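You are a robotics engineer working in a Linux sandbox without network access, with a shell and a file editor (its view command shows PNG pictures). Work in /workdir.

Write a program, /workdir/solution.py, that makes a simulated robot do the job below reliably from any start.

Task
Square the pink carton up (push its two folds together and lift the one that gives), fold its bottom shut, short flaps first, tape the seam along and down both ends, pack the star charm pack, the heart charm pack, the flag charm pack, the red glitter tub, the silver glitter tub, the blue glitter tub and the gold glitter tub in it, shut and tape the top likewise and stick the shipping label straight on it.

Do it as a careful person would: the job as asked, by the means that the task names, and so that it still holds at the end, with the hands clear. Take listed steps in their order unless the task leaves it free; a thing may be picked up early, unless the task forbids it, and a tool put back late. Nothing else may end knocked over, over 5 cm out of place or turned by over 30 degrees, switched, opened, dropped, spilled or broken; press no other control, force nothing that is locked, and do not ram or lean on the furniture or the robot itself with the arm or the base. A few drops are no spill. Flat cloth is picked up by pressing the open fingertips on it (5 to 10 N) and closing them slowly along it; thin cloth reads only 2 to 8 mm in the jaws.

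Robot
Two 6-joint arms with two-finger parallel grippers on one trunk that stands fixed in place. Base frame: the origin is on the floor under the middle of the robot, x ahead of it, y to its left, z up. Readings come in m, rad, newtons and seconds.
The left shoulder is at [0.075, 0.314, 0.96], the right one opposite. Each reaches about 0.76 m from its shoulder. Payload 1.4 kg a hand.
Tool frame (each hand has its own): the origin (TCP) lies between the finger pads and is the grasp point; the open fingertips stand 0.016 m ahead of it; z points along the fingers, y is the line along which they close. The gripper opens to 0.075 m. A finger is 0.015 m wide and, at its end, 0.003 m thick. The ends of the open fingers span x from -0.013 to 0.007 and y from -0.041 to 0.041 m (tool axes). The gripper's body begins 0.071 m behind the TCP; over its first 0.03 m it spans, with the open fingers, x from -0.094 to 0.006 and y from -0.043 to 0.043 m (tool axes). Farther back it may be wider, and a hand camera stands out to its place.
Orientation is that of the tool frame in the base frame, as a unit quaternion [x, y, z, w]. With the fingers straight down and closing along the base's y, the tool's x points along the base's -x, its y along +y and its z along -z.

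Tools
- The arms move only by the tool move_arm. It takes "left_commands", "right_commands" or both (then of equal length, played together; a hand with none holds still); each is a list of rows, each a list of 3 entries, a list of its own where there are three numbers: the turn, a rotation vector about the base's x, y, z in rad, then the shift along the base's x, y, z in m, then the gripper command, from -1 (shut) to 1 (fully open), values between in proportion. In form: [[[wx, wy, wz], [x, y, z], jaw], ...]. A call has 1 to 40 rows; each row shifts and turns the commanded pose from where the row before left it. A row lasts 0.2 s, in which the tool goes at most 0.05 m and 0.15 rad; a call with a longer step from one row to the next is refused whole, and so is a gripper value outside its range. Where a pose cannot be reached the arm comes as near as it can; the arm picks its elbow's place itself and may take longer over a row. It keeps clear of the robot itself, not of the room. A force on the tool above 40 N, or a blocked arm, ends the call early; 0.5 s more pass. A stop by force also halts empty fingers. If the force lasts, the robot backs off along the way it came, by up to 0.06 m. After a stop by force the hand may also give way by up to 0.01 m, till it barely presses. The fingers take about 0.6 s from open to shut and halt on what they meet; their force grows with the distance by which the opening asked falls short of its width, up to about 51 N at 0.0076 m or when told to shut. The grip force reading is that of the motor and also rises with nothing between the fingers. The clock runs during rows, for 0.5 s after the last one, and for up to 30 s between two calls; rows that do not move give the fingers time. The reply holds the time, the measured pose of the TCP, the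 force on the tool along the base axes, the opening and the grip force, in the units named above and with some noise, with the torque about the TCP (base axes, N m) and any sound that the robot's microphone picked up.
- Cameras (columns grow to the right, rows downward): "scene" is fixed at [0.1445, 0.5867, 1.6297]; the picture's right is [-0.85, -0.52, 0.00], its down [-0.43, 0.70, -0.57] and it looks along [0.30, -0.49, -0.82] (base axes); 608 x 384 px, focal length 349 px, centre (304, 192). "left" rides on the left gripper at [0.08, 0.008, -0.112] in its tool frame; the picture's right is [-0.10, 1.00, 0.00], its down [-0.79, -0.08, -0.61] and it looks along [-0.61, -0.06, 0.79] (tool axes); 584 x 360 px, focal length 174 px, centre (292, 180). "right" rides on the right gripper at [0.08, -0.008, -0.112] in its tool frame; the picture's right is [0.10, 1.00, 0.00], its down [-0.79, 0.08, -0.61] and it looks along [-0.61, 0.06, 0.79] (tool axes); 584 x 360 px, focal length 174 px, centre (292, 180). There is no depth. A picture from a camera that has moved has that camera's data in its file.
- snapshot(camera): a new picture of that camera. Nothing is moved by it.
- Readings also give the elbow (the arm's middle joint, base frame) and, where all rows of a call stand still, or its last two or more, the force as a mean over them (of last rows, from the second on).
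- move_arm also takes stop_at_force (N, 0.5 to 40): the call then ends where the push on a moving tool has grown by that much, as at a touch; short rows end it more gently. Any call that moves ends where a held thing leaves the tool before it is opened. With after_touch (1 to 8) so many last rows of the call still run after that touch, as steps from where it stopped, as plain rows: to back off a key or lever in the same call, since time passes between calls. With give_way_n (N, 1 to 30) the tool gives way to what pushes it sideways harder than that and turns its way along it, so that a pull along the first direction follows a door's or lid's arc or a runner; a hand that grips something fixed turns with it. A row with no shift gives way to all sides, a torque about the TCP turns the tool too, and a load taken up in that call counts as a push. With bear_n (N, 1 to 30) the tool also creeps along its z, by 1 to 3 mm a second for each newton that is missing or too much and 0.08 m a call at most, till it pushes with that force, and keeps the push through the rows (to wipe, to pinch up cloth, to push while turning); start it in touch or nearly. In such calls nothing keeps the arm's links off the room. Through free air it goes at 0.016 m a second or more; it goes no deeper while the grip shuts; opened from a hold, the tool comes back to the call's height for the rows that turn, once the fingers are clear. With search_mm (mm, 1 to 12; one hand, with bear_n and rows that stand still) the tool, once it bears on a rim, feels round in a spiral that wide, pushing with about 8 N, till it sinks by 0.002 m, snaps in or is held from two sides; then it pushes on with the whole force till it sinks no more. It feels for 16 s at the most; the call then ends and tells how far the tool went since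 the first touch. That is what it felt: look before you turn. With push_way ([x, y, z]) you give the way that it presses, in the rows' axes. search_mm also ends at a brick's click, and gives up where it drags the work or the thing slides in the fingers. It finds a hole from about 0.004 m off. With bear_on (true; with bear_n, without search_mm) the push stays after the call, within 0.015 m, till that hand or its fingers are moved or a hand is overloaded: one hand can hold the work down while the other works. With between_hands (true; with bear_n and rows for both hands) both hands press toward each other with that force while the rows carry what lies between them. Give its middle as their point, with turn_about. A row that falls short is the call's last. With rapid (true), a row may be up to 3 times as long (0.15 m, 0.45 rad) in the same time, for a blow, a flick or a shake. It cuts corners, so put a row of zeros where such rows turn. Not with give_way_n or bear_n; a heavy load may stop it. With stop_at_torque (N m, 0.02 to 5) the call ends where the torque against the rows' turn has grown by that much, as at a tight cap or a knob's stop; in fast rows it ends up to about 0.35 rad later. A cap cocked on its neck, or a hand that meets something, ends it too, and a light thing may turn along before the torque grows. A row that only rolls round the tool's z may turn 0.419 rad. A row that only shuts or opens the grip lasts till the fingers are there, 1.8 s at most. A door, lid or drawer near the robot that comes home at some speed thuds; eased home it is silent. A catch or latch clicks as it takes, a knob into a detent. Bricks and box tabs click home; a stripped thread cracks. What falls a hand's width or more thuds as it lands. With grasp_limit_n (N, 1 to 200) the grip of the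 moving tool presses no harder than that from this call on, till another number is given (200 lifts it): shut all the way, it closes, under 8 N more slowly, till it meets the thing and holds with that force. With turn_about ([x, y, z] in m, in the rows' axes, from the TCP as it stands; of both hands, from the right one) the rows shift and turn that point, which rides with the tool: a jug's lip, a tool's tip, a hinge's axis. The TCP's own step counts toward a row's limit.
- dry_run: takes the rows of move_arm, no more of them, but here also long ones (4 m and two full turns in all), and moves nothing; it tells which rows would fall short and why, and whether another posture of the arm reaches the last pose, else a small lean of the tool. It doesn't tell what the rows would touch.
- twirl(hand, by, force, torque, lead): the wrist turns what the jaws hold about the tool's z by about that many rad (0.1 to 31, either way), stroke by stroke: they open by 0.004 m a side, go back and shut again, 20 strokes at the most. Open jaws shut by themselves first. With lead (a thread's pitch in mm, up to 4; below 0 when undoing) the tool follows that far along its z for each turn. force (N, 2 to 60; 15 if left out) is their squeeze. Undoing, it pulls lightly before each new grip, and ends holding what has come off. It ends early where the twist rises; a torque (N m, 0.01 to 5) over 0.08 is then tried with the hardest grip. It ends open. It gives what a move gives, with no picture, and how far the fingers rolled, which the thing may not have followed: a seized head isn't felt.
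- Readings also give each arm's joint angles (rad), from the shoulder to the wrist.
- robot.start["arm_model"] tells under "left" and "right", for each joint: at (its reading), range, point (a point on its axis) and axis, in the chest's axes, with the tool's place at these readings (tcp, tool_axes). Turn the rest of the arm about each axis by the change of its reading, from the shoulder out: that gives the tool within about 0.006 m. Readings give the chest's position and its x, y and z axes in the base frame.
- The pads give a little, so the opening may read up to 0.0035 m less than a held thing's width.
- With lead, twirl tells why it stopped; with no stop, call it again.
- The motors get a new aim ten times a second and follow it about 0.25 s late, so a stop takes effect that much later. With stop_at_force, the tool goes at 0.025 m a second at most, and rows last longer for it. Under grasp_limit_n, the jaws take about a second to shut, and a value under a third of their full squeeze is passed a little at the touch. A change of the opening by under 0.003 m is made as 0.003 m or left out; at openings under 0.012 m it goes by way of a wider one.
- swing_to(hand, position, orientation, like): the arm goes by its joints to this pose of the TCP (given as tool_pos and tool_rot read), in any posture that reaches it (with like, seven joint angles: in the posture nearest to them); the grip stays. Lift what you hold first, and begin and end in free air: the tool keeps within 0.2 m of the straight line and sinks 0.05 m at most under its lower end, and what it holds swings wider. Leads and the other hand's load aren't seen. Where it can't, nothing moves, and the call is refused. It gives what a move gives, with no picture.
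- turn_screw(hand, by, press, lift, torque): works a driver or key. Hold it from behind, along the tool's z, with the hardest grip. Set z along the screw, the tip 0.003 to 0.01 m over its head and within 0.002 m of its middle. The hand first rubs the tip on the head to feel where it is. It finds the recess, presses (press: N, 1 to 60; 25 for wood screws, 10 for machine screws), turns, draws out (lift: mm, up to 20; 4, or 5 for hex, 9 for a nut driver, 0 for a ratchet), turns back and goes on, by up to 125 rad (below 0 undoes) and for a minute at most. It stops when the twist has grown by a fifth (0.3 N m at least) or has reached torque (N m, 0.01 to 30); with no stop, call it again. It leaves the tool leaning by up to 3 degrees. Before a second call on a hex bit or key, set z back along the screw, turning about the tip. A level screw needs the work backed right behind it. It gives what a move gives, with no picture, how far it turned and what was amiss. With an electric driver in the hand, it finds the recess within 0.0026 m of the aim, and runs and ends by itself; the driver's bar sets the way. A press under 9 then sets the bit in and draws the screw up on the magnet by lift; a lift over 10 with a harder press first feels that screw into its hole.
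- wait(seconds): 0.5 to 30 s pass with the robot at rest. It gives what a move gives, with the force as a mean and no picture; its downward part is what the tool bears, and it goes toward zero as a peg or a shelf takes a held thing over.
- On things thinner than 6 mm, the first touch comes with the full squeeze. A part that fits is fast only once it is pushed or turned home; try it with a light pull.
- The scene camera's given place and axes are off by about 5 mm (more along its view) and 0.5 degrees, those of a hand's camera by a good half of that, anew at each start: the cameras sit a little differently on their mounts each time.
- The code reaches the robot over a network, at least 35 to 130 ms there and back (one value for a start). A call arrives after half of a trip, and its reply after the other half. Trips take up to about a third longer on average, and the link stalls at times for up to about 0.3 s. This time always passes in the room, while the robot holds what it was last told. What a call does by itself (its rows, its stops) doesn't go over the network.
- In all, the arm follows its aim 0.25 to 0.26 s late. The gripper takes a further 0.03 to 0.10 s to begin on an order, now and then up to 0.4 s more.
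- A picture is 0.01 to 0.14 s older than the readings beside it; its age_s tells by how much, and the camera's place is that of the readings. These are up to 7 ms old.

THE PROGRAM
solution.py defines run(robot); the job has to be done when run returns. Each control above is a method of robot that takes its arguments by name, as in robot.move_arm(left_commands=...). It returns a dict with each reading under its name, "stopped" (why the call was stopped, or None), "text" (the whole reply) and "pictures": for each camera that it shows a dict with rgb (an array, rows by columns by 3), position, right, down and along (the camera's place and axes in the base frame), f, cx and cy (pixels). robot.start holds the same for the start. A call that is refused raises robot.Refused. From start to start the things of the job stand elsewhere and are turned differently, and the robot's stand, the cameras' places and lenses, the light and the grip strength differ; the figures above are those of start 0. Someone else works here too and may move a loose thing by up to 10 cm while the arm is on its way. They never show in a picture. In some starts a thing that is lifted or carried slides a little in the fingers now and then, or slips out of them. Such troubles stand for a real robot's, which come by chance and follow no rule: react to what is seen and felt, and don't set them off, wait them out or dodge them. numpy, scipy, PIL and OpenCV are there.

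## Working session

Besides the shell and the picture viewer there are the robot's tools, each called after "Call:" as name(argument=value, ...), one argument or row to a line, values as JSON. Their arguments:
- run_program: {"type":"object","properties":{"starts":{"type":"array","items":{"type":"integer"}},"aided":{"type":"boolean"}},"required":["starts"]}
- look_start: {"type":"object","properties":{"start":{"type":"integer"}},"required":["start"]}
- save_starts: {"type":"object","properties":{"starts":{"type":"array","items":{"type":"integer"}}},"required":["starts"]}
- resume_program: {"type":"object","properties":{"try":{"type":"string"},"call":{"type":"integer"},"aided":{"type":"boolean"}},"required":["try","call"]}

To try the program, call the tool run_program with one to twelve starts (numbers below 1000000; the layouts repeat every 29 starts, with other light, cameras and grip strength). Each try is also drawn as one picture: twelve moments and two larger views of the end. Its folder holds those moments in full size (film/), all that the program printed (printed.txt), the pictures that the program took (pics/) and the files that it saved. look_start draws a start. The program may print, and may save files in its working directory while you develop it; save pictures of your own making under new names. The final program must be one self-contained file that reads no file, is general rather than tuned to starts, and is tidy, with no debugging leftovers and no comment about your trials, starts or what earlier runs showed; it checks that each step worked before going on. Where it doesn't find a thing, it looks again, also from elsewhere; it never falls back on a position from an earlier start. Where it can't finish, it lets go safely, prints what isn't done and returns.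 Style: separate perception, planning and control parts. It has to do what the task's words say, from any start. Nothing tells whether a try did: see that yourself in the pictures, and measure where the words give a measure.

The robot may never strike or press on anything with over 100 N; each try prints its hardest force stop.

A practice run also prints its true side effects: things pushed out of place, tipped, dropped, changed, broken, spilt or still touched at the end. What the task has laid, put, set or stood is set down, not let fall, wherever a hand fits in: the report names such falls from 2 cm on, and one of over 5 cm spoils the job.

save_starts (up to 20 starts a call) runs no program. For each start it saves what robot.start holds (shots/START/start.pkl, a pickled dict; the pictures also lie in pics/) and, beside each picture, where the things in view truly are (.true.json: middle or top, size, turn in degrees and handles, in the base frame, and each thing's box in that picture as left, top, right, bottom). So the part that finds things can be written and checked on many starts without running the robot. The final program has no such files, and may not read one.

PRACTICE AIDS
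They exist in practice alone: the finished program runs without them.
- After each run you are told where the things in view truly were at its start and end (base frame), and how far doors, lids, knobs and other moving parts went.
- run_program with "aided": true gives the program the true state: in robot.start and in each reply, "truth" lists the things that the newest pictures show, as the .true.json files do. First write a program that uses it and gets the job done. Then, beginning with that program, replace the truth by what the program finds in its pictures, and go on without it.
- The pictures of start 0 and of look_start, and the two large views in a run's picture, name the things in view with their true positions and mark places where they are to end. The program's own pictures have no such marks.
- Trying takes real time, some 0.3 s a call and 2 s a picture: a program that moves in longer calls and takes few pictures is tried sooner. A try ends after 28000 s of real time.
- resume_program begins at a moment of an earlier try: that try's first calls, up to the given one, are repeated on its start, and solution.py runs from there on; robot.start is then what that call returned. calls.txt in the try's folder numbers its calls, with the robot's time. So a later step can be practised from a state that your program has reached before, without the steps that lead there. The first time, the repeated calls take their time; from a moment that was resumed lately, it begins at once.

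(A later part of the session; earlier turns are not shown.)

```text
truly, parts that move: pink carton left bottom flap turns from 90 (shut) to 0 (open) degrees: 0 at the start, 0 to 0 on the way, 0 at the end; pink carton front bottom flap turns from 90 (shut) to 0 (open) degrees: 0 at the start, 0 to 0 on the way, 0 at the end; pink carton left wall turns from 90 (shut) to 0 (open) degrees: 2 at the start, 2 to 2 on the way, 2 at the end; pink carton back bottom flap turns from 90 (shut) to 0 (open) degrees: 0 at the start, 0 to 0 on the way, 0 at the end; pink carton left top flap turns from 90 (shut) to 0 (open) degrees: 0 at the start, 0 to 0 on the way, 0 at the end; pink carton back wall turns from 90 (shut) to 0 (open) degrees: 178 at the start, 178 to 178 on the way, 178 at the end; pink carton right wall turns from 90 (shut) to 0 (open) degrees: 2 at the start, 2 to 2 on the way, 2 at the end; pink carton front top flap turns from 90 (shut) to 0 (open) degrees: 0 at the start, 0 to 0 on the way, 0 at the end
                                                                                                                                                                                                                                                                                                                                                                                                                                                                                                                                                                                                                                                                                                                                                                                                                                                                                                                                                                                                                                                                                                                                                                                                                                                                                                                                                                                                                    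                                                                                                                                                                                                                                                                                                                                                                                                                                                                                                                                                                                                                                                                                                                                                                                                                                                                                                                                                                                                                                                                                                                                                                              .

start 21: the program ran to its end; ended at 334 s after 219 calls; force stops 0; side effects: parcel label is still touched; picture: runs/063_start21/film.png
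truly, at the start (base frame, m): pink carton middle [0.494, -0.222, 0.742], turned -84.0 degrees; star charm pack middle [0.555, 0.092, 0.753], turned -170.0 degrees; pink carton inside top [0.45, -0.227, 0.818], turned -84.0 degrees; heart charm pack middle [0.447, 0.185, 0.753], turned 92.0 degrees; flag charm pack middle [0.645, 0.196, 0.753], turned -161.0 degrees; red glitter tub middle [0.563, -0.052, 0.758], turned 58.0 degrees; silver glitter tub middle [0.449, 0.033, 0.758], turned 130.0 degrees; blue glitter tub middle [0.532, 0.162, 0.758], turned -114.0 degrees; gold glitter tub middle [0.437, -0.048, 0.758], turned 106.0 degrees; shipping label middle [0.721, 0.043, 0.815], turned -101.0 degrees; pink carton left bottom flap middle [0.406, -0.197, 0.748], turned to 0.0 degrees (shut 90.0, open 0.0); pink carton front bottom flap middle [0.406, -0.232, 0.742], turned to 0.0 degrees (shut 90.0, open 0.0); pink carton left wall middle [0.49, -0.187, 0.748], turned to 2.0 degrees (shut 90.0, open 0.0); ball of twine middle [0.55, 0.3, 0.775], turned 40.0 degrees; pink carton left top flap middle [0.575, -0.178, 0.748], turned to 0.0 degrees (shut 90.0, open 0.0); pink carton back bottom flap middle [0.423, -0.381, 0.751], turned to 0.0 degrees (shut 90.0, open 0.0)
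truly, at the end (base frame, m): pink carton middle [0.084, -0.512, 0.011], turned -97.0 degrees; star charm pack middle [0.555, 0.092, 0.753], turned -170.0 degrees; heart charm pack middle [0.447, 0.185, 0.753], turned 92.0 degrees; flag charm pack middle [0.645, 0.196, 0.753], turned -161.0 degrees; red glitter tub middle [0.563, -0.052, 0.758], turned 58.0 degrees; silver glitter tub middle [0.449, 0.033, 0.758], turned 130.0 degrees; blue glitter tub middle [0.532, 0.162, 0.758], turned -114.0 degrees; gold glitter tub middle [0.437, -0.048, 0.758], turned 106.0 degrees; shipping label middle [0.291, 0.422, 1.039], turned 1.0 degrees; blue tape gun middle [0.539, -0.557, 0.817], turned 77.0 degrees; pen pot middle [0.54, -0.795, 0.789], turned 0.0 degrees; tape dispenser middle [0.74, -0.78, 0.776], turned 15.0 degrees; ball of twine middle [0.55, 0.3, 0.775], turned 40.0 degrees
truly, parts that move: pink carton left bottom flap turns from 90 (shut) to 0 (open) degrees: 0 at the start, 0 to 0.3 on the way, 0.3 at the end; pink carton front bottom flap turns from 90 (shut) to 0 (open) degrees: 0 at the start, -0.1 to 0 on the way, -0.1 at the end; pink carton left wall turns from 90 (shut) to 0 (open) degrees: 2 at the start, 2 to 2 on the way, 2 at the end; pink carton left top flap turns from 90 (shut) to 0 (open) degrees: 0 at the start, 0 to 0.3 on the way, 0.3 at the end; pink carton back bottom flap turns from 90 (shut) to 0 (open) degrees: 0 at the start, 0 to 0.1 on the way, 0.1 at the end; pink carton back wall turns from 90 (shut) to 0 (open) degrees: 178 at the start, 178 to 178 on the way, 178 at the end; pink carton back top flap turns from 90 (shut) to 0 (open) degrees: 0 at the start, 0 to 0.6 on the way, 0.6 at the end; pink carton front top flap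 turns from 90 (shut) to 0 (open) degrees: 0 at the start, 0 to 0.1 on the way, 0.1 at the end
                                                                                                                                                                                                                                                                                                                                                                                                                                                                                                                                                                                                                                                                                                                                                                                                                                                                                                                                                                                                                                                                                                                                                                                                                                                                                                                                                                                                                                                                                                                                                                                                                                                                                                                                                                                                                                                                                                                                                                                                                                                                                                                                                                                                                                                                                                                                                                                                 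                                                                                                                                                                                                 .

start 5: the program ran to its end; ended at 301 s after 223 calls; force stops 0; side effects: parcel label is still touched; picture: runs/063_start5/film.png
truly, at the start (base frame, m): pink carton middle [0.504, -0.208, 0.742], turned -79.0 degrees; star charm pack middle [0.403, 0.083, 0.753], turned 178.0 degrees; pink carton inside top [0.46, -0.217, 0.818], turned -79.0 degrees; heart charm pack middle [0.559, 0.085, 0.753], turned 1.0 degrees; flag charm pack middle [0.511, -0.04, 0.753], turned 170.0 degrees; red glitter tub middle [0.41, -0.017, 0.758], turned 84.0 degrees; silver glitter tub middle [0.593, 0.221, 0.758], turned -98.0 degrees; blue glitter tub middle [0.493, 0.18, 0.758], turned -136.0 degrees; gold glitter tub middle [0.362, -0.082, 0.758], turned -26.0 degrees; shipping label middle [0.683, 0.137, 0.815], turned -102.0 degrees; pink carton left bottom flap middle [0.414, -0.191, 0.748], turned to 0.0 degrees (shut 90.0, open 0.0); pink carton front bottom flap middle [0.417, -0.226, 0.742], turned to 0.0 degrees (shut 90.0, open 0.0); pink carton left wall middle [0.497, -0.174, 0.748], turned to 2.0 degrees (shut 90.0, open 0.0); pink carton left top flap middle [0.58, -0.157, 0.748], turned to 0.0 degrees (shut 90.0, open 0.0); pink carton back bottom flap middle [0.446, -0.373, 0.751], turned to 0.0 degrees (shut 90.0, open 0.0); pink carton front top flap middle [0.591, -0.191, 0.742], turned to 0.0 degrees (shut 90.0, open 0.0)
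truly, at the end (base frame, m): pink carton middle [0.481, -0.165, 0.742], turned -93.0 degrees; star charm pack middle [0.403, 0.083, 0.753], turned 178.0 degrees; pink carton inside top [0.437, -0.162, 0.818], turned -93.0 degrees; heart charm pack middle [0.559, 0.085, 0.753], turned 1.0 degrees; flag charm pack middle [0.51, -0.031, 0.753], turned 176.0 degrees; red glitter tub middle [0.41, -0.017, 0.758], turned 84.0 degrees; silver glitter tub middle [0.593, 0.221, 0.758], turned -98.0 degrees; blue glitter tub middle [0.493, 0.18, 0.758], turned -136.0 degrees; gold glitter tub middle [0.363, -0.03, 0.758], turned -20.0 degrees; shipping label middle [0.294, 0.417, 1.034], turned 1.0 degrees; pink carton back bottom flap middle [0.385, -0.31, 0.751], turned to 0.0 degrees (shut 90.0, open 0.0); pink carton back wall middle [0.473, -0.314, 0.751], turned to 178.0 degrees (shut 90.0, open 0.0); blue tape gun middle [0.561, -0.522, 0.827], turned 51.0 degrees; pink carton front bottom flap middle [0.393, -0.16, 0.742], turned to 0.0 degrees (shut 90.0, open 0.0); pink carton back top flap middle [0.562, -0.319, 0.751], turned to 0.0 degrees (shut 90.0, open 0.0); pink carton left bottom flap middle [0.398, -0.125, 0.748], turned to 0.0 degrees (shut 90.0, open 0.0)
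truly, parts that move: pink carton left bottom flap turns from 90 (shut) to 0 (open) degrees: 0 at the start, 0 to 0 on the way, 0 at the end; pink carton front bottom flap turns from 90 (shut) to 0 (open) degrees: 0 at the start, 0 to 0 on the way, 0 at the end; pink carton left wall turns from 90 (shut) to 0 (open) degrees: 2 at the start, 2 to 2 on the way, 2 at the end; pink carton left top flap turns from 90 (shut) to 0 (open) degrees: 0 at the start, 0 to 0 on the way, 0 at the end; pink carton back bottom flap turns from 90 (shut) to 0 (open) degrees: 0 at the start, 0 to 0 on the way, 0 at the end; pink carton front top flap turns from 90 (shut) to 0 (open) degrees: 0 at the start, 0 to 0 on the way, 0 at the end; pink carton back wall turns from 90 (shut) to 0 (open) degrees: 178 at the start, 178 to 178 on the way, 178 at the end; pink carton back top flap turns from 90 (shut) to 0 (open) degrees: 0 at the start, 0 to 0 on the way, 0 at the end
                                                                                                                                                                                                                                                                                                                                                                                                                                                                                                                                                                                                                                                                                                                                                                                                                                                                                                                                                                                                                                                                                                                                                                                                                                                                                                                                                                                                                                                                                      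                                                                                                                                                                                                                                                                                                                                                                                                                                                                                                                                                                                                                                                                                                                                                                                                                                                                                                                                                                                                                                                                                                            .

start 18: the program ran to its end; ended at 412 s after 327 calls; force stops 0; side effects: parcel label is still touched; picture: runs/063_start18/film.png
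truly, at the start (base frame, m): pink carton middle [0.405, -0.112, 0.742], turned -87.0 degrees; star charm pack middle [0.525, 0.22, 0.753], turned -68.0 degrees; pink carton inside top [0.36, -0.115, 0.818], turned -87.0 degrees; heart charm pack middle [0.604, 0.268, 0.753], turned -3.0 degrees; flag charm pack middle [0.523, 0.114, 0.753], turned -113.0 degrees; red glitter tub middle [0.372, 0.06, 0.758], turned -109.0 degrees; silver glitter tub middle [0.337, 0.155, 0.758], turned -97.0 degrees; blue glitter tub middle [0.434, 0.19, 0.758], turned 41.0 degrees; gold glitter tub middle [0.445, 0.117, 0.758], turned -51.0 degrees; shipping label middle [0.642, 0.135, 0.815], turned -107.0 degrees; pink carton left bottom flap middle [0.318, -0.082, 0.748], turned to 0.0 degrees (shut 90.0, open 0.0); pink carton front bottom flap middle [0.316, -0.117, 0.742], turned to 0.0 degrees (shut 90.0, open 0.0); pink carton left wall middle [0.403, -0.077, 0.748], turned to 2.0 degrees (shut 90.0, open 0.0); pink carton left top flap middle [0.487, -0.072, 0.748], turned to 0.0 degrees (shut 90.0, open 0.0); pink carton back bottom flap middle [0.325, -0.267, 0.751], turned to 0.0 degrees (shut 90.0, open 0.0); pink carton front top flap middle [0.493, -0.107, 0.742], turned to 0.0 degrees (shut 90.0, open 0.0)
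truly, at the end (base frame, m): pink carton middle [0.366, -0.083, 0.742], turned -73.0 degrees; star charm pack middle [0.525, 0.22, 0.753], turned -68.0 degrees; pink carton inside top [0.324, -0.096, 0.818], turned -73.0 degrees; heart charm pack middle [0.604, 0.268, 0.753], turned -3.0 degrees; flag charm pack middle [0.523, 0.114, 0.753], turned -113.0 degrees; red glitter tub middle [0.372, 0.06, 0.758], turned -109.0 degrees; silver glitter tub middle [0.337, 0.155, 0.758], turned -97.0 degrees; blue glitter tub middle [0.434, 0.19, 0.758], turned 41.0 degrees; gold glitter tub middle [0.445, 0.117, 0.758], turned -51.0 degrees; shipping label middle [0.298, 0.42, 1.031], turned 0.0 degrees; blue tape gun middle [0.345, -0.613, 0.769], turned 40.0 degrees; pink carton back bottom flap middle [0.326, -0.252, 0.751], turned to 0.0 degrees (shut 90.0, open 0.0); pink carton back wall middle [0.411, -0.226, 0.751], turned to 178.0 degrees (shut 90.0, open 0.0); ball of twine middle [0.45, 0.4, 0.775], turned 40.0 degrees; pink carton back top flap middle [0.496, -0.2, 0.751], turned to 0.1 degrees (shut 90.0, open 0.0); pen pot middle [0.447, -0.697, 0.789], turned -1.0 degrees
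truly, parts that move: pink carton left bottom flap turns from 90 (shut) to 0 (open) degrees: 0 at the start, 0 to 0 on the way, 0 at the end; pink carton front bottom flap turns from 90 (shut) to 0 (open) degrees: 0 at the start, 0 to 0.1 on the way, 0.1 at the end; pink carton left wall turns from 90 (shut) to 0 (open) degrees: 2 at the start, 2 to 2 on the way, 2 at the end; pink carton left top flap turns from 90 (shut) to 0 (open) degrees: 0 at the start, 0 to 0 on the way, 0 at the end; pink carton back bottom flap turns from 90 (shut) to 0 (open) degrees: 0 at the start, 0 to 0 on the way, 0 at the end; pink carton front top flap turns from 90 (shut) to 0 (open) degrees: 0 at the start, 0 to 0 on the way, 0 at the end; pink carton back wall turns from 90 (shut) to 0 (open) degrees: 178 at the start, 178 to 178 on the way, 178 at the end; pink carton back top flap turns from 90 (shut) to 0 (open) degrees: 0 at the start, 0 to 0.1 on the way, 0.1 at the end
                                                                                                                                                                                                                                                                                                                                                                                                                                                                                                                                                                                                                                                                                                                                                                                                                                                                                                                                                                                                                                                                                                                                                                                                                                                                                                                                                                                                                                                                              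                                                                                                                                                                                                                                                                                                                                                                                                                                                                                                                                                                                                                                                                                                                                                                                                                                                                                                                                                                                                                                                                                                                    .

start 3: the program ran to its end; ended at 316 s after 206 calls; force stops 0; side effects: parcel label is still touched; picture: runs/063_start3/film.png
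truly, at the start (base frame, m): pink carton middle [0.437, -0.142, 0.742], turned -91.0 degrees; star charm pack middle [0.386, 0.156, 0.753], turned 154.0 degrees; pink carton inside top [0.392, -0.141, 0.818], turned -91.0 degrees; heart charm pack middle [0.475, 0.167, 0.753], turned 110.0 degrees; flag charm pack middle [0.457, 0.022, 0.753], turned -96.0 degrees; red glitter tub middle [0.328, 0.073, 0.758], turned 121.0 degrees; silver glitter tub middle [0.393, 0.069, 0.758], turned -94.0 degrees; blue glitter tub middle [0.375, 0.259, 0.758], turned 176.0 degrees; gold glitter tub middle [0.306, 0.175, 0.758], turned -124.0 degrees; shipping label middle [0.554, 0.112, 0.815], turned -88.0 degrees; pink carton left bottom flap middle [0.353, -0.105, 0.748], turned to 0.0 degrees (shut 90.0, open 0.0); pink carton front bottom flap middle [0.348, -0.14, 0.742], turned to 0.0 degrees (shut 90.0, open 0.0); pink carton left wall middle [0.438, -0.107, 0.748], turned to 2.0 degrees (shut 90.0, open 0.0); pink carton back bottom flap middle [0.345, -0.29, 0.751], turned to 0.0 degrees (shut 90.0, open 0.0); pink carton back wall middle [0.433, -0.292, 0.751], turned to 178.0 degrees (shut 90.0, open 0.0); pink carton left top flap middle [0.523, -0.109, 0.748], turned to 0.0 degrees (shut 90.0, open 0.0)
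truly, at the end (base frame, m): pink carton middle [0.385, -0.05, 0.742], turned -73.0 degrees; star charm pack middle [0.386, 0.156, 0.753], turned 154.0 degrees; pink carton inside top [0.343, -0.063, 0.818], turned -73.0 degrees; heart charm pack middle [0.475, 0.167, 0.753], turned 110.0 degrees; flag charm pack middle [0.425, 0.102, 0.753], turned -73.0 degrees; red glitter tub middle [0.328, 0.073, 0.758], turned 121.0 degrees; silver glitter tub middle [0.383, 0.086, 0.758], turned -106.0 degrees; blue glitter tub middle [0.375, 0.259, 0.758], turned 176.0 degrees; gold glitter tub middle [0.306, 0.175, 0.758], turned -124.0 degrees; shipping label middle [0.289, 0.424, 1.041], turned 0.0 degrees; pink carton right bottom flap middle [0.359, -0.252, 0.744], turned to -0.0 degrees (shut 90.0, open 0.0); pink carton back bottom flap middle [0.345, -0.219, 0.751], turned to 0.0 degrees (shut 90.0, open 0.0); ball of twine middle [0.4, 0.35, 0.775], turned 40.0 degrees; pink carton back wall middle [0.43, -0.193, 0.751], turned to 178.0 degrees (shut 90.0, open 0.0); blue tape gun middle [0.337, -0.747, 0.786], turned 88.0 degrees; pink carton back top flap middle [0.515, -0.166, 0.751], turned to -0.0 degrees (shut 90.0, open 0.0)
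truly, parts that move: pink carton left bottom flap turns from 90 (shut) to 0 (open) degrees: 0 at the start, 0 to 0 on the way, 0 at the end; pink carton front bottom flap turns from 90 (shut) to 0 (open) degrees: 0 at the start, 0 to 0 on the way, 0 at the end; pink carton left wall turns from 90 (shut) to 0 (open) degrees: 2 at the start, 2 to 2 on the way, 2 at the end; pink carton back bottom flap turns from 90 (shut) to 0 (open) degrees: 0 at the start, 0 to 0 on the way, 0 at the end; pink carton back wall turns from 90 (shut) to 0 (open) degrees: 178 at the start, 178 to 178 on the way, 178 at the end; pink carton left top flap turns from 90 (shut) to 0 (open) degrees: 0 at the start, 0 to 0 on the way, 0 at the end; pink carton back top flap turns from 90 (shut) to 0 (open) degrees: 0 at the start, 0 to 0 on the way, -0 at the end; pink carton front top flap turns from 90 (shut) to 0 (open) degrees: 0 at the start, 0 to 0 on the way, 0 at the end
                                                                                                                                                                                                                                                                                                                                                                                                                                                                                                                                                                                                                                                                                                                                                                                                                                                                                                                                                                                                                                                                                                                                                                                                                                                                                                                                                                                                                                                                                     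                                                                                                                                                                                                                                                                                                                                                                                                                                                                                                                                                                                                                                                                                                                                                                                                                                                                                                                                                                                                                                                                                                             .

start 9: the program ran to its end; ended at 320 s after 228 calls; force stops 0; side effects: parcel label is still touched; picture: runs/063_start9/film.png
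truly, at the start (base frame, m): pink carton middle [0.495, -0.134, 0.742], turned -87.0 degrees; star charm pack middle [0.41, 0.022, 0.753], turned 94.0 degrees; pink carton inside top [0.45, -0.136, 0.818], turned -87.0 degrees; heart charm pack middle [0.57, 0.234, 0.753], turned -142.0 degrees; flag charm pack middle [0.549, 0.045, 0.753], turned 98.0 degrees; red glitter tub middle [0.565, 0.123, 0.758], turned -38.0 degrees; silver glitter tub middle [0.457, 0.229, 0.758], turned -145.0 degrees; blue glitter tub middle [0.371, 0.196, 0.758], turned -102.0 degrees; gold glitter tub middle [0.399, 0.103, 0.758], turned -121.0 degrees; shipping label middle [0.647, 0.134, 0.815], turned -93.0 degrees; pink carton left bottom flap middle [0.408, -0.103, 0.748], turned to 0.0 degrees (shut 90.0, open 0.0); ball of twine middle [0.45, 0.35, 0.775], turned 40.0 degrees; pink carton front bottom flap middle [0.406, -0.138, 0.742], turned to 0.0 degrees (shut 90.0, open 0.0); pink carton left wall middle [0.493, -0.099, 0.748], turned to 2.0 degrees (shut 90.0, open 0.0); pink carton back bottom flap middle [0.413, -0.288, 0.751], turned to 0.0 degrees (shut 90.0, open 0.0); pink carton left top flap middle [0.578, -0.094, 0.748], turned to 0.0 degrees (shut 90.0, open 0.0)
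truly, at the end (base frame, m): pink carton middle [0.497, -0.127, 0.742], turned -88.0 degrees; star charm pack middle [0.41, 0.022, 0.753], turned 94.0 degrees; pink carton inside top [0.452, -0.129, 0.818], turned -88.0 degrees; heart charm pack middle [0.57, 0.234, 0.753], turned -142.0 degrees; flag charm pack middle [0.549, 0.045, 0.753], turned 98.0 degrees; red glitter tub middle [0.565, 0.123, 0.758], turned -38.0 degrees; silver glitter tub middle [0.457, 0.229, 0.758], turned -145.0 degrees; gold glitter tub middle [0.399, 0.103, 0.758], turned -121.0 degrees; shipping label middle [0.303, 0.423, 0.994], turned 0.0 degrees; pink carton back bottom flap middle [0.414, -0.28, 0.751], turned to 0.0 degrees (shut 90.0, open 0.0); ball of twine middle [0.45, 0.35, 0.775], turned 40.0 degrees; pink carton back wall middle [0.503, -0.277, 0.751], turned to 178.0 degrees (shut 90.0, open 0.0); blue tape gun middle [0.52, -0.535, 0.769], turned -1.0 degrees; pink carton front bottom flap middle [0.408, -0.131, 0.742], turned to 0.0 degrees (shut 90.0, open 0.0); pink carton back top flap middle [0.591, -0.274, 0.751], turned to 0.0 degrees (shut 90.0, open 0.0); pink carton left bottom flap middle [0.411, -0.095, 0.748], turned to 0.0 degrees (shut 90.0, open 0.0)
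truly, parts that move: pink carton left bottom flap turns from 90 (shut) to 0 (open) degrees: 0 at the start, 0 to 0 on the way, 0 at the end; pink carton front bottom flap turns from 90 (shut) to 0 (open) degrees: 0 at the start, 0 to 0 on the way, 0 at the end; pink carton left wall turns from 90 (shut) to 0 (open) degrees: 2 at the start, 2 to 2 on the way, 2 at the end; pink carton back bottom flap turns from 90 (shut) to 0 (open) degrees: 0 at the start, 0 to 0 on the way, 0 at the end; pink carton left top flap turns from 90 (shut) to 0 (open) degrees: 0 at the start, 0 to 0 on the way, 0 at the end; pink carton back wall turns from 90 (shut) to 0 (open) degrees: 178 at the start, 178 to 178 on the way, 178 at the end; pink carton back top flap turns from 90 (shut) to 0 (open) degrees: 0 at the start, 0 to 0 on the way, 0 at the end; pink carton front top flap turns from 90 (shut) to 0 (open) degrees: 0 at the start, 0 to 0 on the way, 0 at the end
                                                                                                                                                                                                                                                                                                                                                                                                                                                                                                                                                                                                                                                                                                                                                                                                                                                                                                                                                                                                                                                                                                                                                                                                                                                                                                                                                                                                                                                                                      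                                                                                                                                                                                                                                                                                                                                                                                                                                                                                                                                                                                                                                                                                                                                                                                                                                                                                                                                                                                                                                                                                                            .

start 0: the program ran to its end; ended at 329 s after 234 calls; force stops 0; side effects: parcel label is still touched; picture: runs/063_start0/film.png
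truly, at the start (base frame, m): pink carton middle [0.515, -0.09, 0.742], turned -95.0 degrees; star charm pack middle [0.421, 0.162, 0.753], turned 93.0 degrees; pink carton inside top [0.47, -0.086, 0.818], turned -95.0 degrees; heart charm pack middle [0.429, 0.275, 0.753], turned 112.0 degrees; flag charm pack middle [0.509, 0.08, 0.753], turned -77.0 degrees; red glitter tub middle [0.516, 0.288, 0.758], turned 105.0 degrees; silver glitter tub middle [0.386, 0.087, 0.758], turned -147.0 degrees; blue glitter tub middle [0.54, 0.2, 0.758], turned -71.0 degrees; gold glitter tub middle [0.627, 0.279, 0.758], turned 29.0 degrees; shipping label middle [0.621, 0.141, 0.815], turned -70.0 degrees; pink carton left bottom flap middle [0.433, -0.048, 0.748], turned to 0.0 degrees (shut 90.0, open 0.0); pink carton front bottom flap middle [0.426, -0.083, 0.742], turned to 0.0 degrees (shut 90.0, open 0.0); pink carton back bottom flap middle [0.414, -0.232, 0.751], turned to 0.0 degrees (shut 90.0, open 0.0); ball of twine middle [0.45, 0.4, 0.775], turned 40.0 degrees; pink carton left wall middle [0.518, -0.055, 0.748], turned to 2.0 degrees (shut 90.0, open 0.0); pink carton back wall middle [0.503, -0.239, 0.751], turned to 178.0 degrees (shut 90.0, open 0.0)
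truly, at the end (base frame, m): pink carton middle [0.51, -0.073, 0.742], turned -91.0 degrees; star charm pack middle [0.421, 0.162, 0.753], turned 93.0 degrees; pink carton inside top [0.465, -0.073, 0.818], turned -91.0 degrees; heart charm pack middle [0.429, 0.275, 0.753], turned 112.0 degrees; flag charm pack middle [0.509, 0.08, 0.753], turned -77.0 degrees; red glitter tub middle [0.516, 0.288, 0.758], turned 105.0 degrees; silver glitter tub middle [0.386, 0.087, 0.758], turned -147.0 degrees; blue glitter tub middle [0.54, 0.2, 0.758], turned -71.0 degrees; gold glitter tub middle [0.627, 0.279, 0.758], turned 29.0 degrees; shipping label middle [0.295, 0.421, 0.994], turned 0.0 degrees; blue tape gun middle [0.349, -0.611, 0.769], turned 40.0 degrees; pink carton right bottom flap middle [0.423, -0.257, 0.744], turned to 0.0 degrees (shut 90.0, open 0.0); ball of twine middle [0.45, 0.4, 0.775], turned 40.0 degrees; pink carton back bottom flap middle [0.419, -0.222, 0.751], turned to 0.0 degrees (shut 90.0, open 0.0); pen pot middle [0.44, -0.695, 0.789], turned 0.0 degrees; pink carton back wall middle [0.508, -0.223, 0.751], turned to 178.0 degrees (shut 90.0, open 0.0)
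truly, parts that move: pink carton left bottom flap turns from 90 (shut) to 0 (open) degrees: 0 at the start, 0 to 0 on the way, 0 at the end; pink carton front bottom flap turns from 90 (shut) to 0 (open) degrees: 0 at the start, 0 to 0 on the way, 0 at the end; pink carton back bottom flap turns from 90 (shut) to 0 (open) degrees: 0 at the start, 0 to 0 on the way, 0 at the end; pink carton left wall turns from 90 (shut) to 0 (open) degrees: 2 at the start, 2 to 2 on the way, 2 at the end; pink carton back wall turns from 90 (shut) to 0 (open) degrees: 178 at the start, 178 to 178 on the way, 178 at the end; pink carton back top flap turns from 90 (shut) to 0 (open) degrees: 0 at the start, 0 to 0.3 on the way, 0.3 at the end; pink carton left top flap turns from 90 (shut) to 0 (open) degrees: 0 at the start, 0 to 0 on the way, 0 at the end; pink carton front top flap turns from 90 (shut) to 0 (open) degrees: 0 at the start, 0 to 0 on the way, 0 at the end
                                                                                                                                                                                                                                                                                                                                                                                                                                                                                                                                                                                                                                                                                                                                                                                                                                                                                                                                                                                                                                                                                                                                                                                                                                                                                                                                                                                                                                                                                  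                                                                                                                                                                                                                                                                                                                                                                                                                                                                                                                                                                                                                                                                                                                                                                                                                                                                                                                                                                                                                                                                                                                .

start 14: the program ran to its end; ended at 210 s after 142 calls; force stops 0; side effects: parcel label is still touched; picture: runs/063_start14/film.png
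truly, at the start (base frame, m): pink carton middle [0.548, -0.272, 0.742], turned -103.0 degrees; star charm pack middle [0.614, 0.131, 0.753], turned 144.0 degrees; pink carton inside top [0.504, -0.262, 0.818], turned -103.0 degrees; heart charm pack middle [0.412, 0.081, 0.753], turned 31.0 degrees; flag charm pack middle [0.522, 0.068, 0.753], turned 42.0 degrees; red glitter tub middle [0.423, -0.049, 0.758], turned -1.0 degrees; silver glitter tub middle [0.614, -0.095, 0.758], turned -108.0 degrees; blue glitter tub middle [0.614, 0.002, 0.758], turned -165.0 degrees; gold glitter tub middle [0.497, -0.023, 0.758], turned 2.0 degrees; shipping label middle [0.695, 0.023, 0.815], turned -92.0 degrees; pink carton left bottom flap middle [0.473, -0.218, 0.748], turned to 0.0 degrees (shut 90.0, open 0.0); pink carton front bottom flap middle [0.461, -0.252, 0.742], turned to 0.0 degrees (shut 90.0, open 0.0); pink carton back bottom flap middle [0.426, -0.397, 0.751], turned to 0.0 degrees (shut 90.0, open 0.0); pink carton left wall middle [0.556, -0.238, 0.748], turned to 2.0 degrees (shut 90.0, open 0.0); pink carton right bottom flap middle [0.422, -0.433, 0.744], turned to -0.0 degrees (shut 90.0, open 0.0); pink carton back wall middle [0.513, -0.418, 0.751], turned to 178.0 degrees (shut 90.0, open 0.0)
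truly, at the end (base frame, m): pink carton middle [0.548, -0.272, 0.742], turned -103.0 degrees; star charm pack middle [0.614, 0.131, 0.753], turned 144.0 degrees; pink carton inside top [0.504, -0.262, 0.818], turned -103.0 degrees; heart charm pack middle [0.412, 0.081, 0.753], turned 31.0 degrees; flag charm pack middle [0.522, 0.068, 0.753], turned 42.0 degrees; red glitter tub middle [0.423, -0.049, 0.758], turned -1.0 degrees; silver glitter tub middle [0.614, -0.095, 0.758], turned -108.0 degrees; blue glitter tub middle [0.614, 0.002, 0.758], turned -165.0 degrees; gold glitter tub middle [0.497, -0.023, 0.758], turned 2.0 degrees; shipping label middle [0.286, 0.424, 1.042], turned 0.0 degrees; pink carton back bottom flap middle [0.426, -0.397, 0.751], turned to 0.0 degrees (shut 90.0, open 0.0); pink carton right bottom flap middle [0.422, -0.433, 0.744], turned to -0.0 degrees (shut 90.0, open 0.0); pink carton back wall middle [0.513, -0.418, 0.751], turned to 178.0 degrees (shut 90.0, open 0.0); pink carton right wall middle [0.504, -0.452, 0.744], turned to 2.0 degrees (shut 90.0, open 0.0); pink carton front bottom flap middle [0.461, -0.252, 0.742], turned to 0.0 degrees (shut 90.0, open 0.0); pink carton left bottom flap middle [0.473, -0.218, 0.748], turned to 0.0 degrees (shut 90.0, open 0.0)
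truly, parts that move: pink carton left bottom flap turns from 90 (shut) to 0 (open) degrees: 0 at the start, 0 to 0 on the way, 0 at the end; pink carton front bottom flap turns from 90 (shut) to 0 (open) degrees: 0 at the start, 0 to 0 on the way, 0 at the end; pink carton back bottom flap turns from 90 (shut) to 0 (open) degrees: 0 at the start, 0 to 0 on the way, 0 at the end; pink carton left wall turns from 90 (shut) to 0 (open) degrees: 2 at the start, 2 to 2 on the way, 2 at the end; pink carton right bottom flap turns from 90 (shut) to 0 (open) degrees: -0 at the start, -0 to -0 on the way, -0 at the end; pink carton back wall turns from 90 (shut) to 0 (open) degrees: 178 at the start, 178 to 178 on the way, 178 at the end; pink carton right wall turns from 90 (shut) to 0 (open) degrees: 2 at the start, 2 to 2 on the way, 2 at the end; pink carton left top flap turns from 90 (shut) to 0 (open) degrees: 0 at the start, 0 to 0 on the way, 0 at the end
                                                                                                                                                                                                                                                                                                                                                                                                                                                                                                                                                                                                                                                                                                                                                                                                                                                                                                                                                                                                                                                                                                                                                                                                                                                                                                                                                                                                                                                                                  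                                                                                                                                                                                                                                                                                                                                                                                                                                                                                                                                                                                                                                                                                                                                                                                                                                                                                                                                                                                                                                                                                                                .

start 26: the program ran to its end; ended at 236 s after 148 calls; force stops 0; side effects: parcel label is still touched; picture: runs/063_start26/film.png
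truly, at the start (base frame, m): pink carton middle [0.422, -0.236, 0.742], turned -95.0 degrees; star charm pack middle [0.538, 0.072, 0.753], turned 72.0 degrees; pink carton inside top [0.378, -0.233, 0.818], turned -95.0 degrees; heart charm pack middle [0.342, 0.181, 0.753], turned 33.0 degrees; flag charm pack middle [0.498, -0.05, 0.753], turned -58.0 degrees; red glitter tub middle [0.387, -0.07, 0.758], turned -65.0 degrees; silver glitter tub middle [0.427, 0.143, 0.758], turned 117.0 degrees; blue glitter tub middle [0.426, 0.064, 0.758], turned -142.0 degrees; gold glitter tub middle [0.338, 0.041, 0.758], turned -59.0 degrees; shipping label middle [0.64, 0.049, 0.815], turned -95.0 degrees; pink carton left bottom flap middle [0.34, -0.194, 0.748], turned to 0.0 degrees (shut 90.0, open 0.0); pink carton front bottom flap middle [0.334, -0.229, 0.742], turned to 0.0 degrees (shut 90.0, open 0.0); pink carton left wall middle [0.425, -0.201, 0.748], turned to 2.0 degrees (shut 90.0, open 0.0); pink carton back bottom flap middle [0.321, -0.378, 0.751], turned to 0.0 degrees (shut 90.0, open 0.0); ball of twine middle [0.45, 0.25, 0.775], turned 40.0 degrees; pink carton back wall middle [0.41, -0.386, 0.751], turned to 178.0 degrees (shut 90.0, open 0.0)
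truly, at the end (base frame, m): pink carton middle [0.422, -0.236, 0.742], turned -95.0 degrees; star charm pack middle [0.538, 0.072, 0.753], turned 72.0 degrees; pink carton inside top [0.378, -0.233, 0.818], turned -95.0 degrees; heart charm pack middle [0.342, 0.181, 0.753], turned 33.0 degrees; flag charm pack middle [0.498, -0.05, 0.753], turned -58.0 degrees; red glitter tub middle [0.387, -0.07, 0.758], turned -65.0 degrees; silver glitter tub middle [0.427, 0.143, 0.758], turned 117.0 degrees; blue glitter tub middle [0.426, 0.064, 0.758], turned -142.0 degrees; gold glitter tub middle [0.338, 0.041, 0.758], turned -59.0 degrees; shipping label middle [0.289, 0.423, 1.033], turned 1.0 degrees; pink carton back bottom flap middle [0.321, -0.378, 0.751], turned to 0.0 degrees (shut 90.0, open 0.0); pink carton back wall middle [0.41, -0.386, 0.751], turned to 178.0 degrees (shut 90.0, open 0.0); pink carton back top flap middle [0.498, -0.393, 0.751], turned to 0.4 degrees (shut 90.0, open 0.0); pink carton front bottom flap middle [0.334, -0.229, 0.742], turned to -0.0 degrees (shut 90.0, open 0.0); pink carton left bottom flap middle [0.34, -0.194, 0.748], turned to 0.0 degrees (shut 90.0, open 0.0); pink carton left wall middle [0.425, -0.201, 0.748], turned to 2.0 degrees (shut 90.0, open 0.0)
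truly, parts that move: pink carton left bottom flap turns from 90 (shut) to 0 (open) degrees: 0 at the start, 0 to 0 on the way, 0 at the end; pink carton front bottom flap turns from 90 (shut) to 0 (open) degrees: 0 at the start, 0 to 0 on the way, -0 at the end; pink carton left wall turns from 90 (shut) to 0 (open) degrees: 2 at the start, 2 to 2 on the way, 2 at the end; pink carton back bottom flap turns from 90 (shut) to 0 (open) degrees: 0 at the start, 0 to 0 on the way, 0 at the end; pink carton back wall turns from 90 (shut) to 0 (open) degrees: 178 at the start, 178 to 178 on the way, 178 at the end; pink carton back top flap turns from 90 (shut) to 0 (open) degrees: 0 at the start, 0 to 0.5 on the way, 0.4 at the end; pink carton front top flap turns from 90 (shut) to 0 (open) degrees: 0 at the start, 0 to 0 on the way, 0 at the end; pink carton left top flap turns from 90 (shut) to 0 (open) degrees: 0 at the start, 0 to 0 on the way, 0 at the end
                                                                                                                                                                                                                                                                                                                                                                                                                                                                                                                                                                                                                                                                                                                                                                                                                                                                                                                                                                                                                                                                                                                                                                                                                                                                                                                                                                                                                                                                                 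                                                                                                                                                                                                                                                                                                                                                                                                                                                                                                                                                                                                                                                                                                                                                                                                                                                                                                                                                                                                                                                                                                                 .
```

```bash
cd /workdir; for s in 15 23 11 24 21 5 18 3 9 0 14 26; do echo "=== $s"; grep -E "^== [3-9]|## TROUBLE|Traceback|lost gun|Error|DROP|^GUN|^LABEL|OUT OF" runs/063_start$s/printed.txt | tail -n +2 | sed 's/## TROUBLE//; s/lost gun \[[0-9, ]*\]/LG/; s/true //; s/the right hand can.t reach where it has to go/UNREACH/' | cut -c1-150 | head -22; done
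```

```text
=== 15
LABEL [0.312, 0.422, 0.921]
== 3 aside: t=110.4 call 60
DROP 5 75 (470,-576,878) -87
== 4 drop 1: t=151.3 call 85
   LG (466,-545,769) y-64 roll 0 [0.467, -0.545, 0.769] y-64.0 t0
   LG (467,-545,769) y-63 roll 0 [0.467, -0.545, 0.769] y-64.0 t0
GUN [0.412, -0.728, 0.769] 15.0 0 home (535,-643,769) 8
== 5 retrieve 1: t=192.3 call 123
DROP 1502 90 (511,-623,852) -45
== 6 drop 2: t=220.1 call 135
   LG (573,-624,767) y-67 roll 180 [0.584, -0.585, 0.769] y-73.0 t0
   LG (591,-581,767) y-53 roll 180 [0.584, -0.585, 0.769] y-73.0 t0
   LG (583,-585,769) y-72 roll 0 [0.584, -0.585, 0.769] y-73.0 t0
   LG (583,-585,769) y-72 roll 0 [0.584, -0.585, 0.769] y-73.0 t0
 call 159 t=257 retrieve 2: the tape gun has fallen over ['retrieve:335', 'tip:317', 'take:208', 'gun:162', 'expect:18']
GUN [0.584, -0.585, 0.769] -73.0 0 home (535,-643,769) 8
== 7 retrieve 2: t=270.0 call 170
GUN [0.534, -0.643, 0.769] 8.0 0 home (535,-643,769) 8
== 8 back: t=292.6 call 187
=== 23
LABEL [0.311, 0.422, 0.92]
== 3 aside: t=127.6 call 74
DROP 12 75 (511,-619,873) -105
== 4 drop 1: t=154.2 call 86
   LG (601,-510,767) y-95 roll 180 [0.586, -0.507, 0.778] y-106.0 t4
   LG (602,-505,767) y-93 roll 180 [0.586, -0.507, 0.778] y-106.0 t4
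   LG (556,-522,769) y-39 roll 0 [0.555, -0.522, 0.777] y-36.0 t3
   LG (557,-521,769) y-39 roll 0 [0.555, -0.522, 0.777] y-36.0 t3
   LG (557,-521,769) y-40 roll 0 [0.555, -0.522, 0.777] y-36.0 t3
   LG (558,-521,769) y-40 roll 0 [0.555, -0.522, 0.777] y-36.0 t3
GUN [0.42, -0.733, 0.769] 10.0 0 home (549,-631,769) 12
== 5 retrieve 1: t=247.2 call 171
DROP 1508 -90 (516,-635,833) 60
== 6 drop 2: t=268.4 call 182
   LG (565,-700,769) y32 roll 0 [0.567, -0.698, 0.769] y32.0 t0
 call 190 t=279 retrieve 2: UNREACH ['retrieve:327', 'lost_gun:171', 'tour:21', 'travel:215', 'expect:18']
 call 198 t=286 retrieve 2: the carton is not seen as it should be ['recover:79', 'carton_anew:77', 'carton:64', 'expect:18']
   LG (565,-700,769) y32 roll 0 [0.567, -0.698, 0.769] y32.0 t0
 call 214 t=303 retrieve 2: UNREACH ['recover:80', 'retrieve:327', 'lost_gun:171', 'tour:21', 'travel:215']
   LG (565,-700,769) y31 roll 0 [0.567, -0.698, 0.769] y32.0 t0
 call 230 t=320 retrieve 2: UNREACH ['recover:80', 'retrieve:327', 'lost_gun:171', 'tour:21', 'travel:215']
=== 11
LABEL [0.309, 0.421, 0.928]
== 3 aside: t=126.2 call 74
DROP 10 90 (431,-639,861) -148
== 4 drop 1: t=150.2 call 85
   LG (570,-521,767) y-109 roll 180 [0.559, -0.518, 0.769] y-125.0 t0
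   LG (561,-516,769) y-125 roll 0 [0.559, -0.518, 0.769] y-125.0 t0
GUN [0.377, -0.685, 0.769] 14.0 0 home (481,-515,769) 10
== 5 retrieve 1: t=194.3 call 123
DROP 1523 -75 (455,-569,824) 68
== 6 drop 2: t=215.8 call 134
   LG (528,-406,769) y-157 roll 0 [0.521, -0.409, 0.778] y-156.0 t2
   LG (526,-408,769) y-156 roll 0 [0.521, -0.409, 0.778] y-156.0 t2
GUN [0.362, -0.695, 0.769] 25.0 0 home (481,-515,769) 10
== 7 retrieve 2: t=261.4 call 172
GUN [0.478, -0.515, 0.77] 10.0 1 home (481,-515,769) 10
== 8 back: t=281.3 call 189
=== 24
LABEL [0.313, 0.423, 0.922]
== 3 aside: t=109.2 call 60
DROP 858 -105 (550,-664,864) 71
== 4 drop 1: t=147.8 call 85
   LG False [0.63, -0.525, 0.827] y37.0 t90
 call 93 t=158 retrieve 1: the tape gun is not found ['retrieve:327', 'lost_gun:172', 'expect:18']
   LG False [0.63, -0.525, 0.827] y37.0 t90
 call 109 t=176 retrieve 1: the tape gun is not found ['recover:80', 'retrieve:327', 'lost_gun:172', 'expect:18']
   LG False [0.63, -0.525, 0.827] y37.0 t90
 call 125 t=193 retrieve 1: the tape gun is not found ['recover:80', 'retrieve:327', 'lost_gun:172', 'expect:18']
   LG False [0.63, -0.525, 0.827] y37.0 t90
 call 141 t=210 retrieve 1: the tape gun is not found ['recover:80', 'retrieve:327', 'lost_gun:172', 'expect:18']
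=== 21
LABEL [0.309, 0.422, 0.922]
== 3 aside: t=115.3 call 60
DROP 8 75 (526,-574,881) -85
== 4 drop 1: t=160.8 call 86
   LG (573,-492,767) y-86 roll 180 [0.556, -0.492, 0.777] y-96.0 t7
   LG (571,-492,767) y-83 roll 180 [0.556, -0.492, 0.777] y-96.0 t7
 call 99 t=184 retrieve 1: the arm was stopped: stopped in row 2 (right hand): the arm was blocked; the commanded pose is now the measured one ['retri
 call 103 t=189 retrieve 1: the arm was stopped: stopped in row 10 (right hand): the arm was blocked; the commanded pose is now the measured one ['rec
   LG (564,-489,769) y-102 roll 0 [0.556, -0.492, 0.777] y-96.0 t7
   LG (561,-491,769) y-103 roll 0 [0.556, -0.492, 0.777] y-96.0 t7
   LG (447,-561,769) y-50 roll 0 [0.447, -0.559, 0.777] y-53.0 t7
   LG (451,-558,769) y-57 roll 0 [0.447, -0.559, 0.777] y-53.0 t7
   LG (451,-558,769) y-58 roll 0 [0.447, -0.559, 0.777] y-53.0 t7
   LG (451,-558,769) y-57 roll 0 [0.447, -0.559, 0.777] y-53.0 t7
GUN [0.48, -0.686, 0.769] 16.0 0 home (664,-614,769) -4
== 5 retrieve 1: t=293.1 call 194
DROP 285 -105 (541,-559,858) 87
== 6 drop 2: t=333.8 call 219
## OUT OF TIME
=== 5
LABEL [0.314, 0.421, 0.922]
== 3 aside: t=108.2 call 60
DROP 18 75 (523,-572,861) -130
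== 4 drop 1: t=147.5 call 85
   LG (589,-597,769) y-126 roll 0 [0.592, -0.601, 0.769] y-127.0 t0
   LG (590,-597,769) y-127 roll 0 [0.592, -0.601, 0.769] y-127.0 t0
   LG (510,-597,769) y-61 roll 0 [0.512, -0.597, 0.769] y-61.0 t0
   LG (511,-597,769) y-61 roll 0 [0.512, -0.597, 0.769] y-61.0 t0
GUN [0.47, -0.685, 0.769] 20.0 0 home (599,-581,769) 5
== 5 retrieve 1: t=217.8 call 155
DROP 1517 -75 (476,-632,833) 38
== 6 drop 2: t=238.5 call 166
   LG (841,-982,767) y-39 roll 180 [0.561, -0.522, 0.827] y51.0 t90
 call 174 t=249 retrieve 2: UNREACH ['retrieve:327', 'lost_gun:171', 'tour:21', 'travel:215', 'expect:18']
   LG False [0.561, -0.522, 0.827] y51.0 t90
 call 190 t=266 retrieve 2: the tape gun is not found ['recover:80', 'retrieve:327', 'lost_gun:172', 'expect:18']
   LG False [0.561, -0.522, 0.827] y51.0 t90
 call 206 t=283 retrieve 2: the tape gun is not found ['recover:80', 'retrieve:327', 'lost_gun:172', 'expect:18']
   LG False [0.561, -0.522, 0.827] y51.0 t90
 call 222 t=300 retrieve 2: the tape gun is not found ['recover:80', 'retrieve:327', 'lost_gun:172', 'expect:18']
=== 18
LABEL [0.316, 0.418, 0.919]
== 3 aside: t=110.2 call 60
DROP 1727 -75 (481,-575,868) 19
== 4 drop 1: t=149.6 call 85
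   LG False [0.486, -0.54, 0.82] y-15.0 t90
 call 93 t=160 retrieve 1: the tape gun is not found ['retrieve:327', 'lost_gun:172', 'expect:18']
   LG (398,-518,790) y-10 roll -90 [0.398, -0.52, 0.786] y-11.0 t90
   LG (399,-518,790) y-11 roll -90 [0.398, -0.52, 0.786] y-11.0 t90
   LG (437,-471,769) y-32 roll 0 [0.438, -0.472, 0.769] y-32.0 t0
   LG (437,-471,769) y-32 roll 0 [0.438, -0.472, 0.769] y-32.0 t0
GUN [0.393, -0.6, 0.769] 29.0 0 home (508,-513,769) 3
== 5 retrieve 1: t=237.8 call 173
DROP 1502 -75 (422,-596,862) 76
== 6 drop 2: t=258.8 call 184
   LG False [0.417, -0.379, 0.789] y22.0 t90
 call 192 t=268 retrieve 2: the tape gun is not found ['retrieve:327', 'lost_gun:172', 'expect:18']
   LG (415,-378,790) y22 roll -90 [0.417, -0.379, 0.789] y22.0 t90
   LG (416,-381,790) y22 roll -90 [0.417, -0.379, 0.789] y22.0 t90
   LG (414,-377,790) y23 roll -90 [0.417, -0.379, 0.789] y22.0 t90
   LG (419,-376,790) y23 roll -90 [0.417, -0.379, 0.789] y22.0 t90
 call 233 t=316 retrieve 2: the right hand missed the tape gun ['recover:80', 'retrieve:335', 'tip:317', 'take:217', 'grip:36']
   LG (414,-376,790) y21 roll -90 [0.416, -0.377, 0.789] y20.0 t90
=== 3
LABEL [0.308, 0.424, 0.925]
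== 3 aside: t=114.4 call 60
DROP 40 -90 (371,-617,856) 58
== 4 drop 1: t=154.3 call 85
   LG False [0.438, -0.502, 0.789] y62.0 t90
 call 93 t=165 retrieve 1: the tape gun is not found ['retrieve:327', 'lost_gun:172', 'expect:18']
   LG (437,-502,790) y62 roll -90 [0.438, -0.502, 0.789] y62.0 t90
   LG (447,-505,790) y58 roll -90 [0.438, -0.502, 0.789] y62.0 t90
   LG (454,-490,769) y-114 roll 0 [0.453, -0.492, 0.769] y-115.0 t0
   LG (454,-490,769) y-114 roll 0 [0.453, -0.492, 0.769] y-115.0 t0
GUN [0.393, -0.585, 0.769] 19.0 0 home (512,-550,769) 6
== 5 retrieve 1: t=264.8 call 173
DROP 1507 -75 (367,-633,868) 77
== 6 drop 2: t=286.3 call 184
   LG (361,-676,786) y95 roll 90 [0.35, -0.682, 0.813] y84.0 t90
   LG (399,-695,769) y70 roll 0 [0.338, -0.747, 0.786] y87.0 t90
 call 195 t=303 retrieve 2: the tape gun can't be got at ['retrieve:330', 'lay_aside:299', 'carry_to:277', 'swing:308', 'expect:18']
GUN [0.337, -0.747, 0.786] 88.0 90 home (512,-550,769) 6
== 7 retrieve 2: t=316.4 call 206
## OUT OF TIME
=== 9
LABEL [0.313, 0.425, 0.926]
== 3 aside: t=125.9 call 74
DROP 7 -90 (424,-631,856) 44
== 4 drop 1: t=146.6 call 85
   LG (430,-411,790) y-8 roll -90 [0.43, -0.412, 0.789] y-11.0 t90
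   LG (443,-413,790) y-11 roll -90 [0.43, -0.412, 0.789] y-11.0 t90
   LG (424,-446,769) y-51 roll 0 [0.425, -0.446, 0.769] y-51.0 t0
   LG (424,-446,769) y-51 roll 0 [0.425, -0.446, 0.769] y-51.0 t0
GUN [0.361, -0.651, 0.769] 15.0 0 home (524,-534,769) -1
== 5 retrieve 1: t=219.5 call 159
DROP 1509 -75 (421,-587,859) 30
== 6 drop 2: t=240.9 call 170
   LG (445,-654,769) y54 roll 0 [0.412, -0.59, 0.817] y50.0 t90
   LG (426,-625,769) y71 roll 0 [0.352, -0.645, 0.784] y36.0 t90
   LG (351,-692,769) y30 roll 0 [0.347, -0.691, 0.769] y30.0 t0
   LG (348,-693,769) y30 roll 0 [0.347, -0.691, 0.769] y30.0 t0
 call 200 t=287 retrieve 2: something is in the way of the fingers at the tape gun ['retrieve:330', 'lay_aside:299', 'carry_to:281', 'take:216', 'expe
GUN [0.347, -0.691, 0.769] 30.0 0 home (524,-534,769) -1
== 7 retrieve 2: t=298.6 call 211
GUN [0.52, -0.535, 0.769] -1.0 0 home (524,-534,769) -1
== 8 back: t=320.3 call 228
=== 0
LABEL [0.306, 0.423, 0.927]
== 3 aside: t=128.1 call 74
DROP 1784 -75 (422,-555,867) 37
== 4 drop 1: t=150.3 call 85
   LG False [0.403, -0.378, 0.786] y-1.0 t90
 call 93 t=160 retrieve 1: the tape gun is not found ['retrieve:327', 'lost_gun:172', 'expect:18']
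   LG (404,-374,790) y3 roll -90 [0.403, -0.378, 0.786] y-1.0 t90
   LG (403,-374,790) y-0 roll -90 [0.403, -0.378, 0.786] y-1.0 t90
   LG (403,-410,769) y-34 roll 0 [0.403, -0.411, 0.769] y-34.0 t0
   LG (403,-410,769) y-34 roll 0 [0.403, -0.411, 0.769] y-34.0 t0
GUN [0.355, -0.6, 0.769] 30.0 0 home (474,-421,769) 11
== 5 retrieve 1: t=239.8 call 173
DROP 1628 -75 (411,-569,845) 38
== 6 drop 2: t=261.2 call 184
   LG (553,-469,769) y60 roll 0 [0.551, -0.469, 0.769] y60.0 t0
   LG (553,-468,769) y60 roll 0 [0.551, -0.469, 0.769] y60.0 t0
   LG (553,-469,769) y60 roll 0 [0.551, -0.469, 0.769] y60.0 t0
   LG (553,-468,769) y60 roll 0 [0.551, -0.469, 0.769] y60.0 t0
GUN [0.349, -0.611, 0.769] 40.0 0 home (474,-421,769) 11
== 7 retrieve 2: t=329.4 call 234
## OUT OF TIME
=== 14
LABEL [0.309, 0.423, 0.921]
== 3 aside: t=107.9 call 60
DROP 574 -105 (530,-669,849) 73
== 4 drop 1: t=144.7 call 85
   LG (552,-749,790) y89 roll -90 [0.555, -0.747, 0.789] y88.0 t90
 call 93 t=155 retrieve 1: UNREACH ['retrieve:327', 'lost_gun:171', 'tour:21', 'travel:215', 'expect:18']
   LG (554,-750,790) y89 roll -90 [0.555, -0.747, 0.789] y88.0 t90
 call 109 t=173 retrieve 1: UNREACH ['recover:80', 'retrieve:327', 'lost_gun:171', 'tour:21', 'travel:215']
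   LG (551,-749,790) y90 roll -90 [0.555, -0.747, 0.789] y88.0 t90
 call 125 t=191 retrieve 1: UNREACH ['recover:80', 'retrieve:327', 'lost_gun:171', 'tour:21', 'travel:215']
   LG (553,-749,790) y89 roll -90 [0.555, -0.747, 0.789] y88.0 t90
 call 141 t=208 retrieve 1: UNREACH ['recover:80', 'retrieve:327', 'lost_gun:171', 'tour:21', 'travel:215']
=== 26
LABEL [0.314, 0.43, 0.923]
== 3 aside: t=131.0 call 74
DROP 1501 -75 (475,-588,842) 84
== 4 drop 1: t=152.9 call 85
   LG (636,-353,790) y-154 roll -90 [0.536, -0.42, 0.837] y128.0 t91
   LG (609,-428,790) y139 roll -90 [0.605, -0.471, 0.796] y119.0 t65
 call 96 t=171 retrieve 1: the tape gun can't be got at ['retrieve:333', 'swing:308', 'expect:18']
   LG (620,-465,769) y97 roll 0 [0.625, -0.462, 0.769] y99.0 t0
   LG (623,-464,769) y98 roll 0 [0.625, -0.462, 0.769] y99.0 t0
 call 115 t=198 retrieve 1: the tape gun can't be got at ['recover:80', 'retrieve:330', 'lay_aside:299', 'carry_to:277', 'swing:308']
GUN [0.625, -0.462, 0.769] 99.0 0 home (476,-582,769) 4
== 5 retrieve 1: t=210.9 call 126
 call 126 t=211 drop 2: the tape gun can't be got at ['take_for_taping:233', 'carry_to:277', 'swing:308', 'expect:18']
 call 133 t=218 drop 2: the tape gun can't be got at ['take_for_taping:233', 'carry_to:277', 'swing:308', 'expect:18']
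 call 140 t=226 drop 2: the tape gun can't be got at ['take_for_taping:233', 'carry_to:277', 'swing:308', 'expect:18']
 call 147 t=235 drop 2: the tape gun can't be got at ['take_for_taping:233', 'carry_to:277', 'swing:308', 'expect:18']
```

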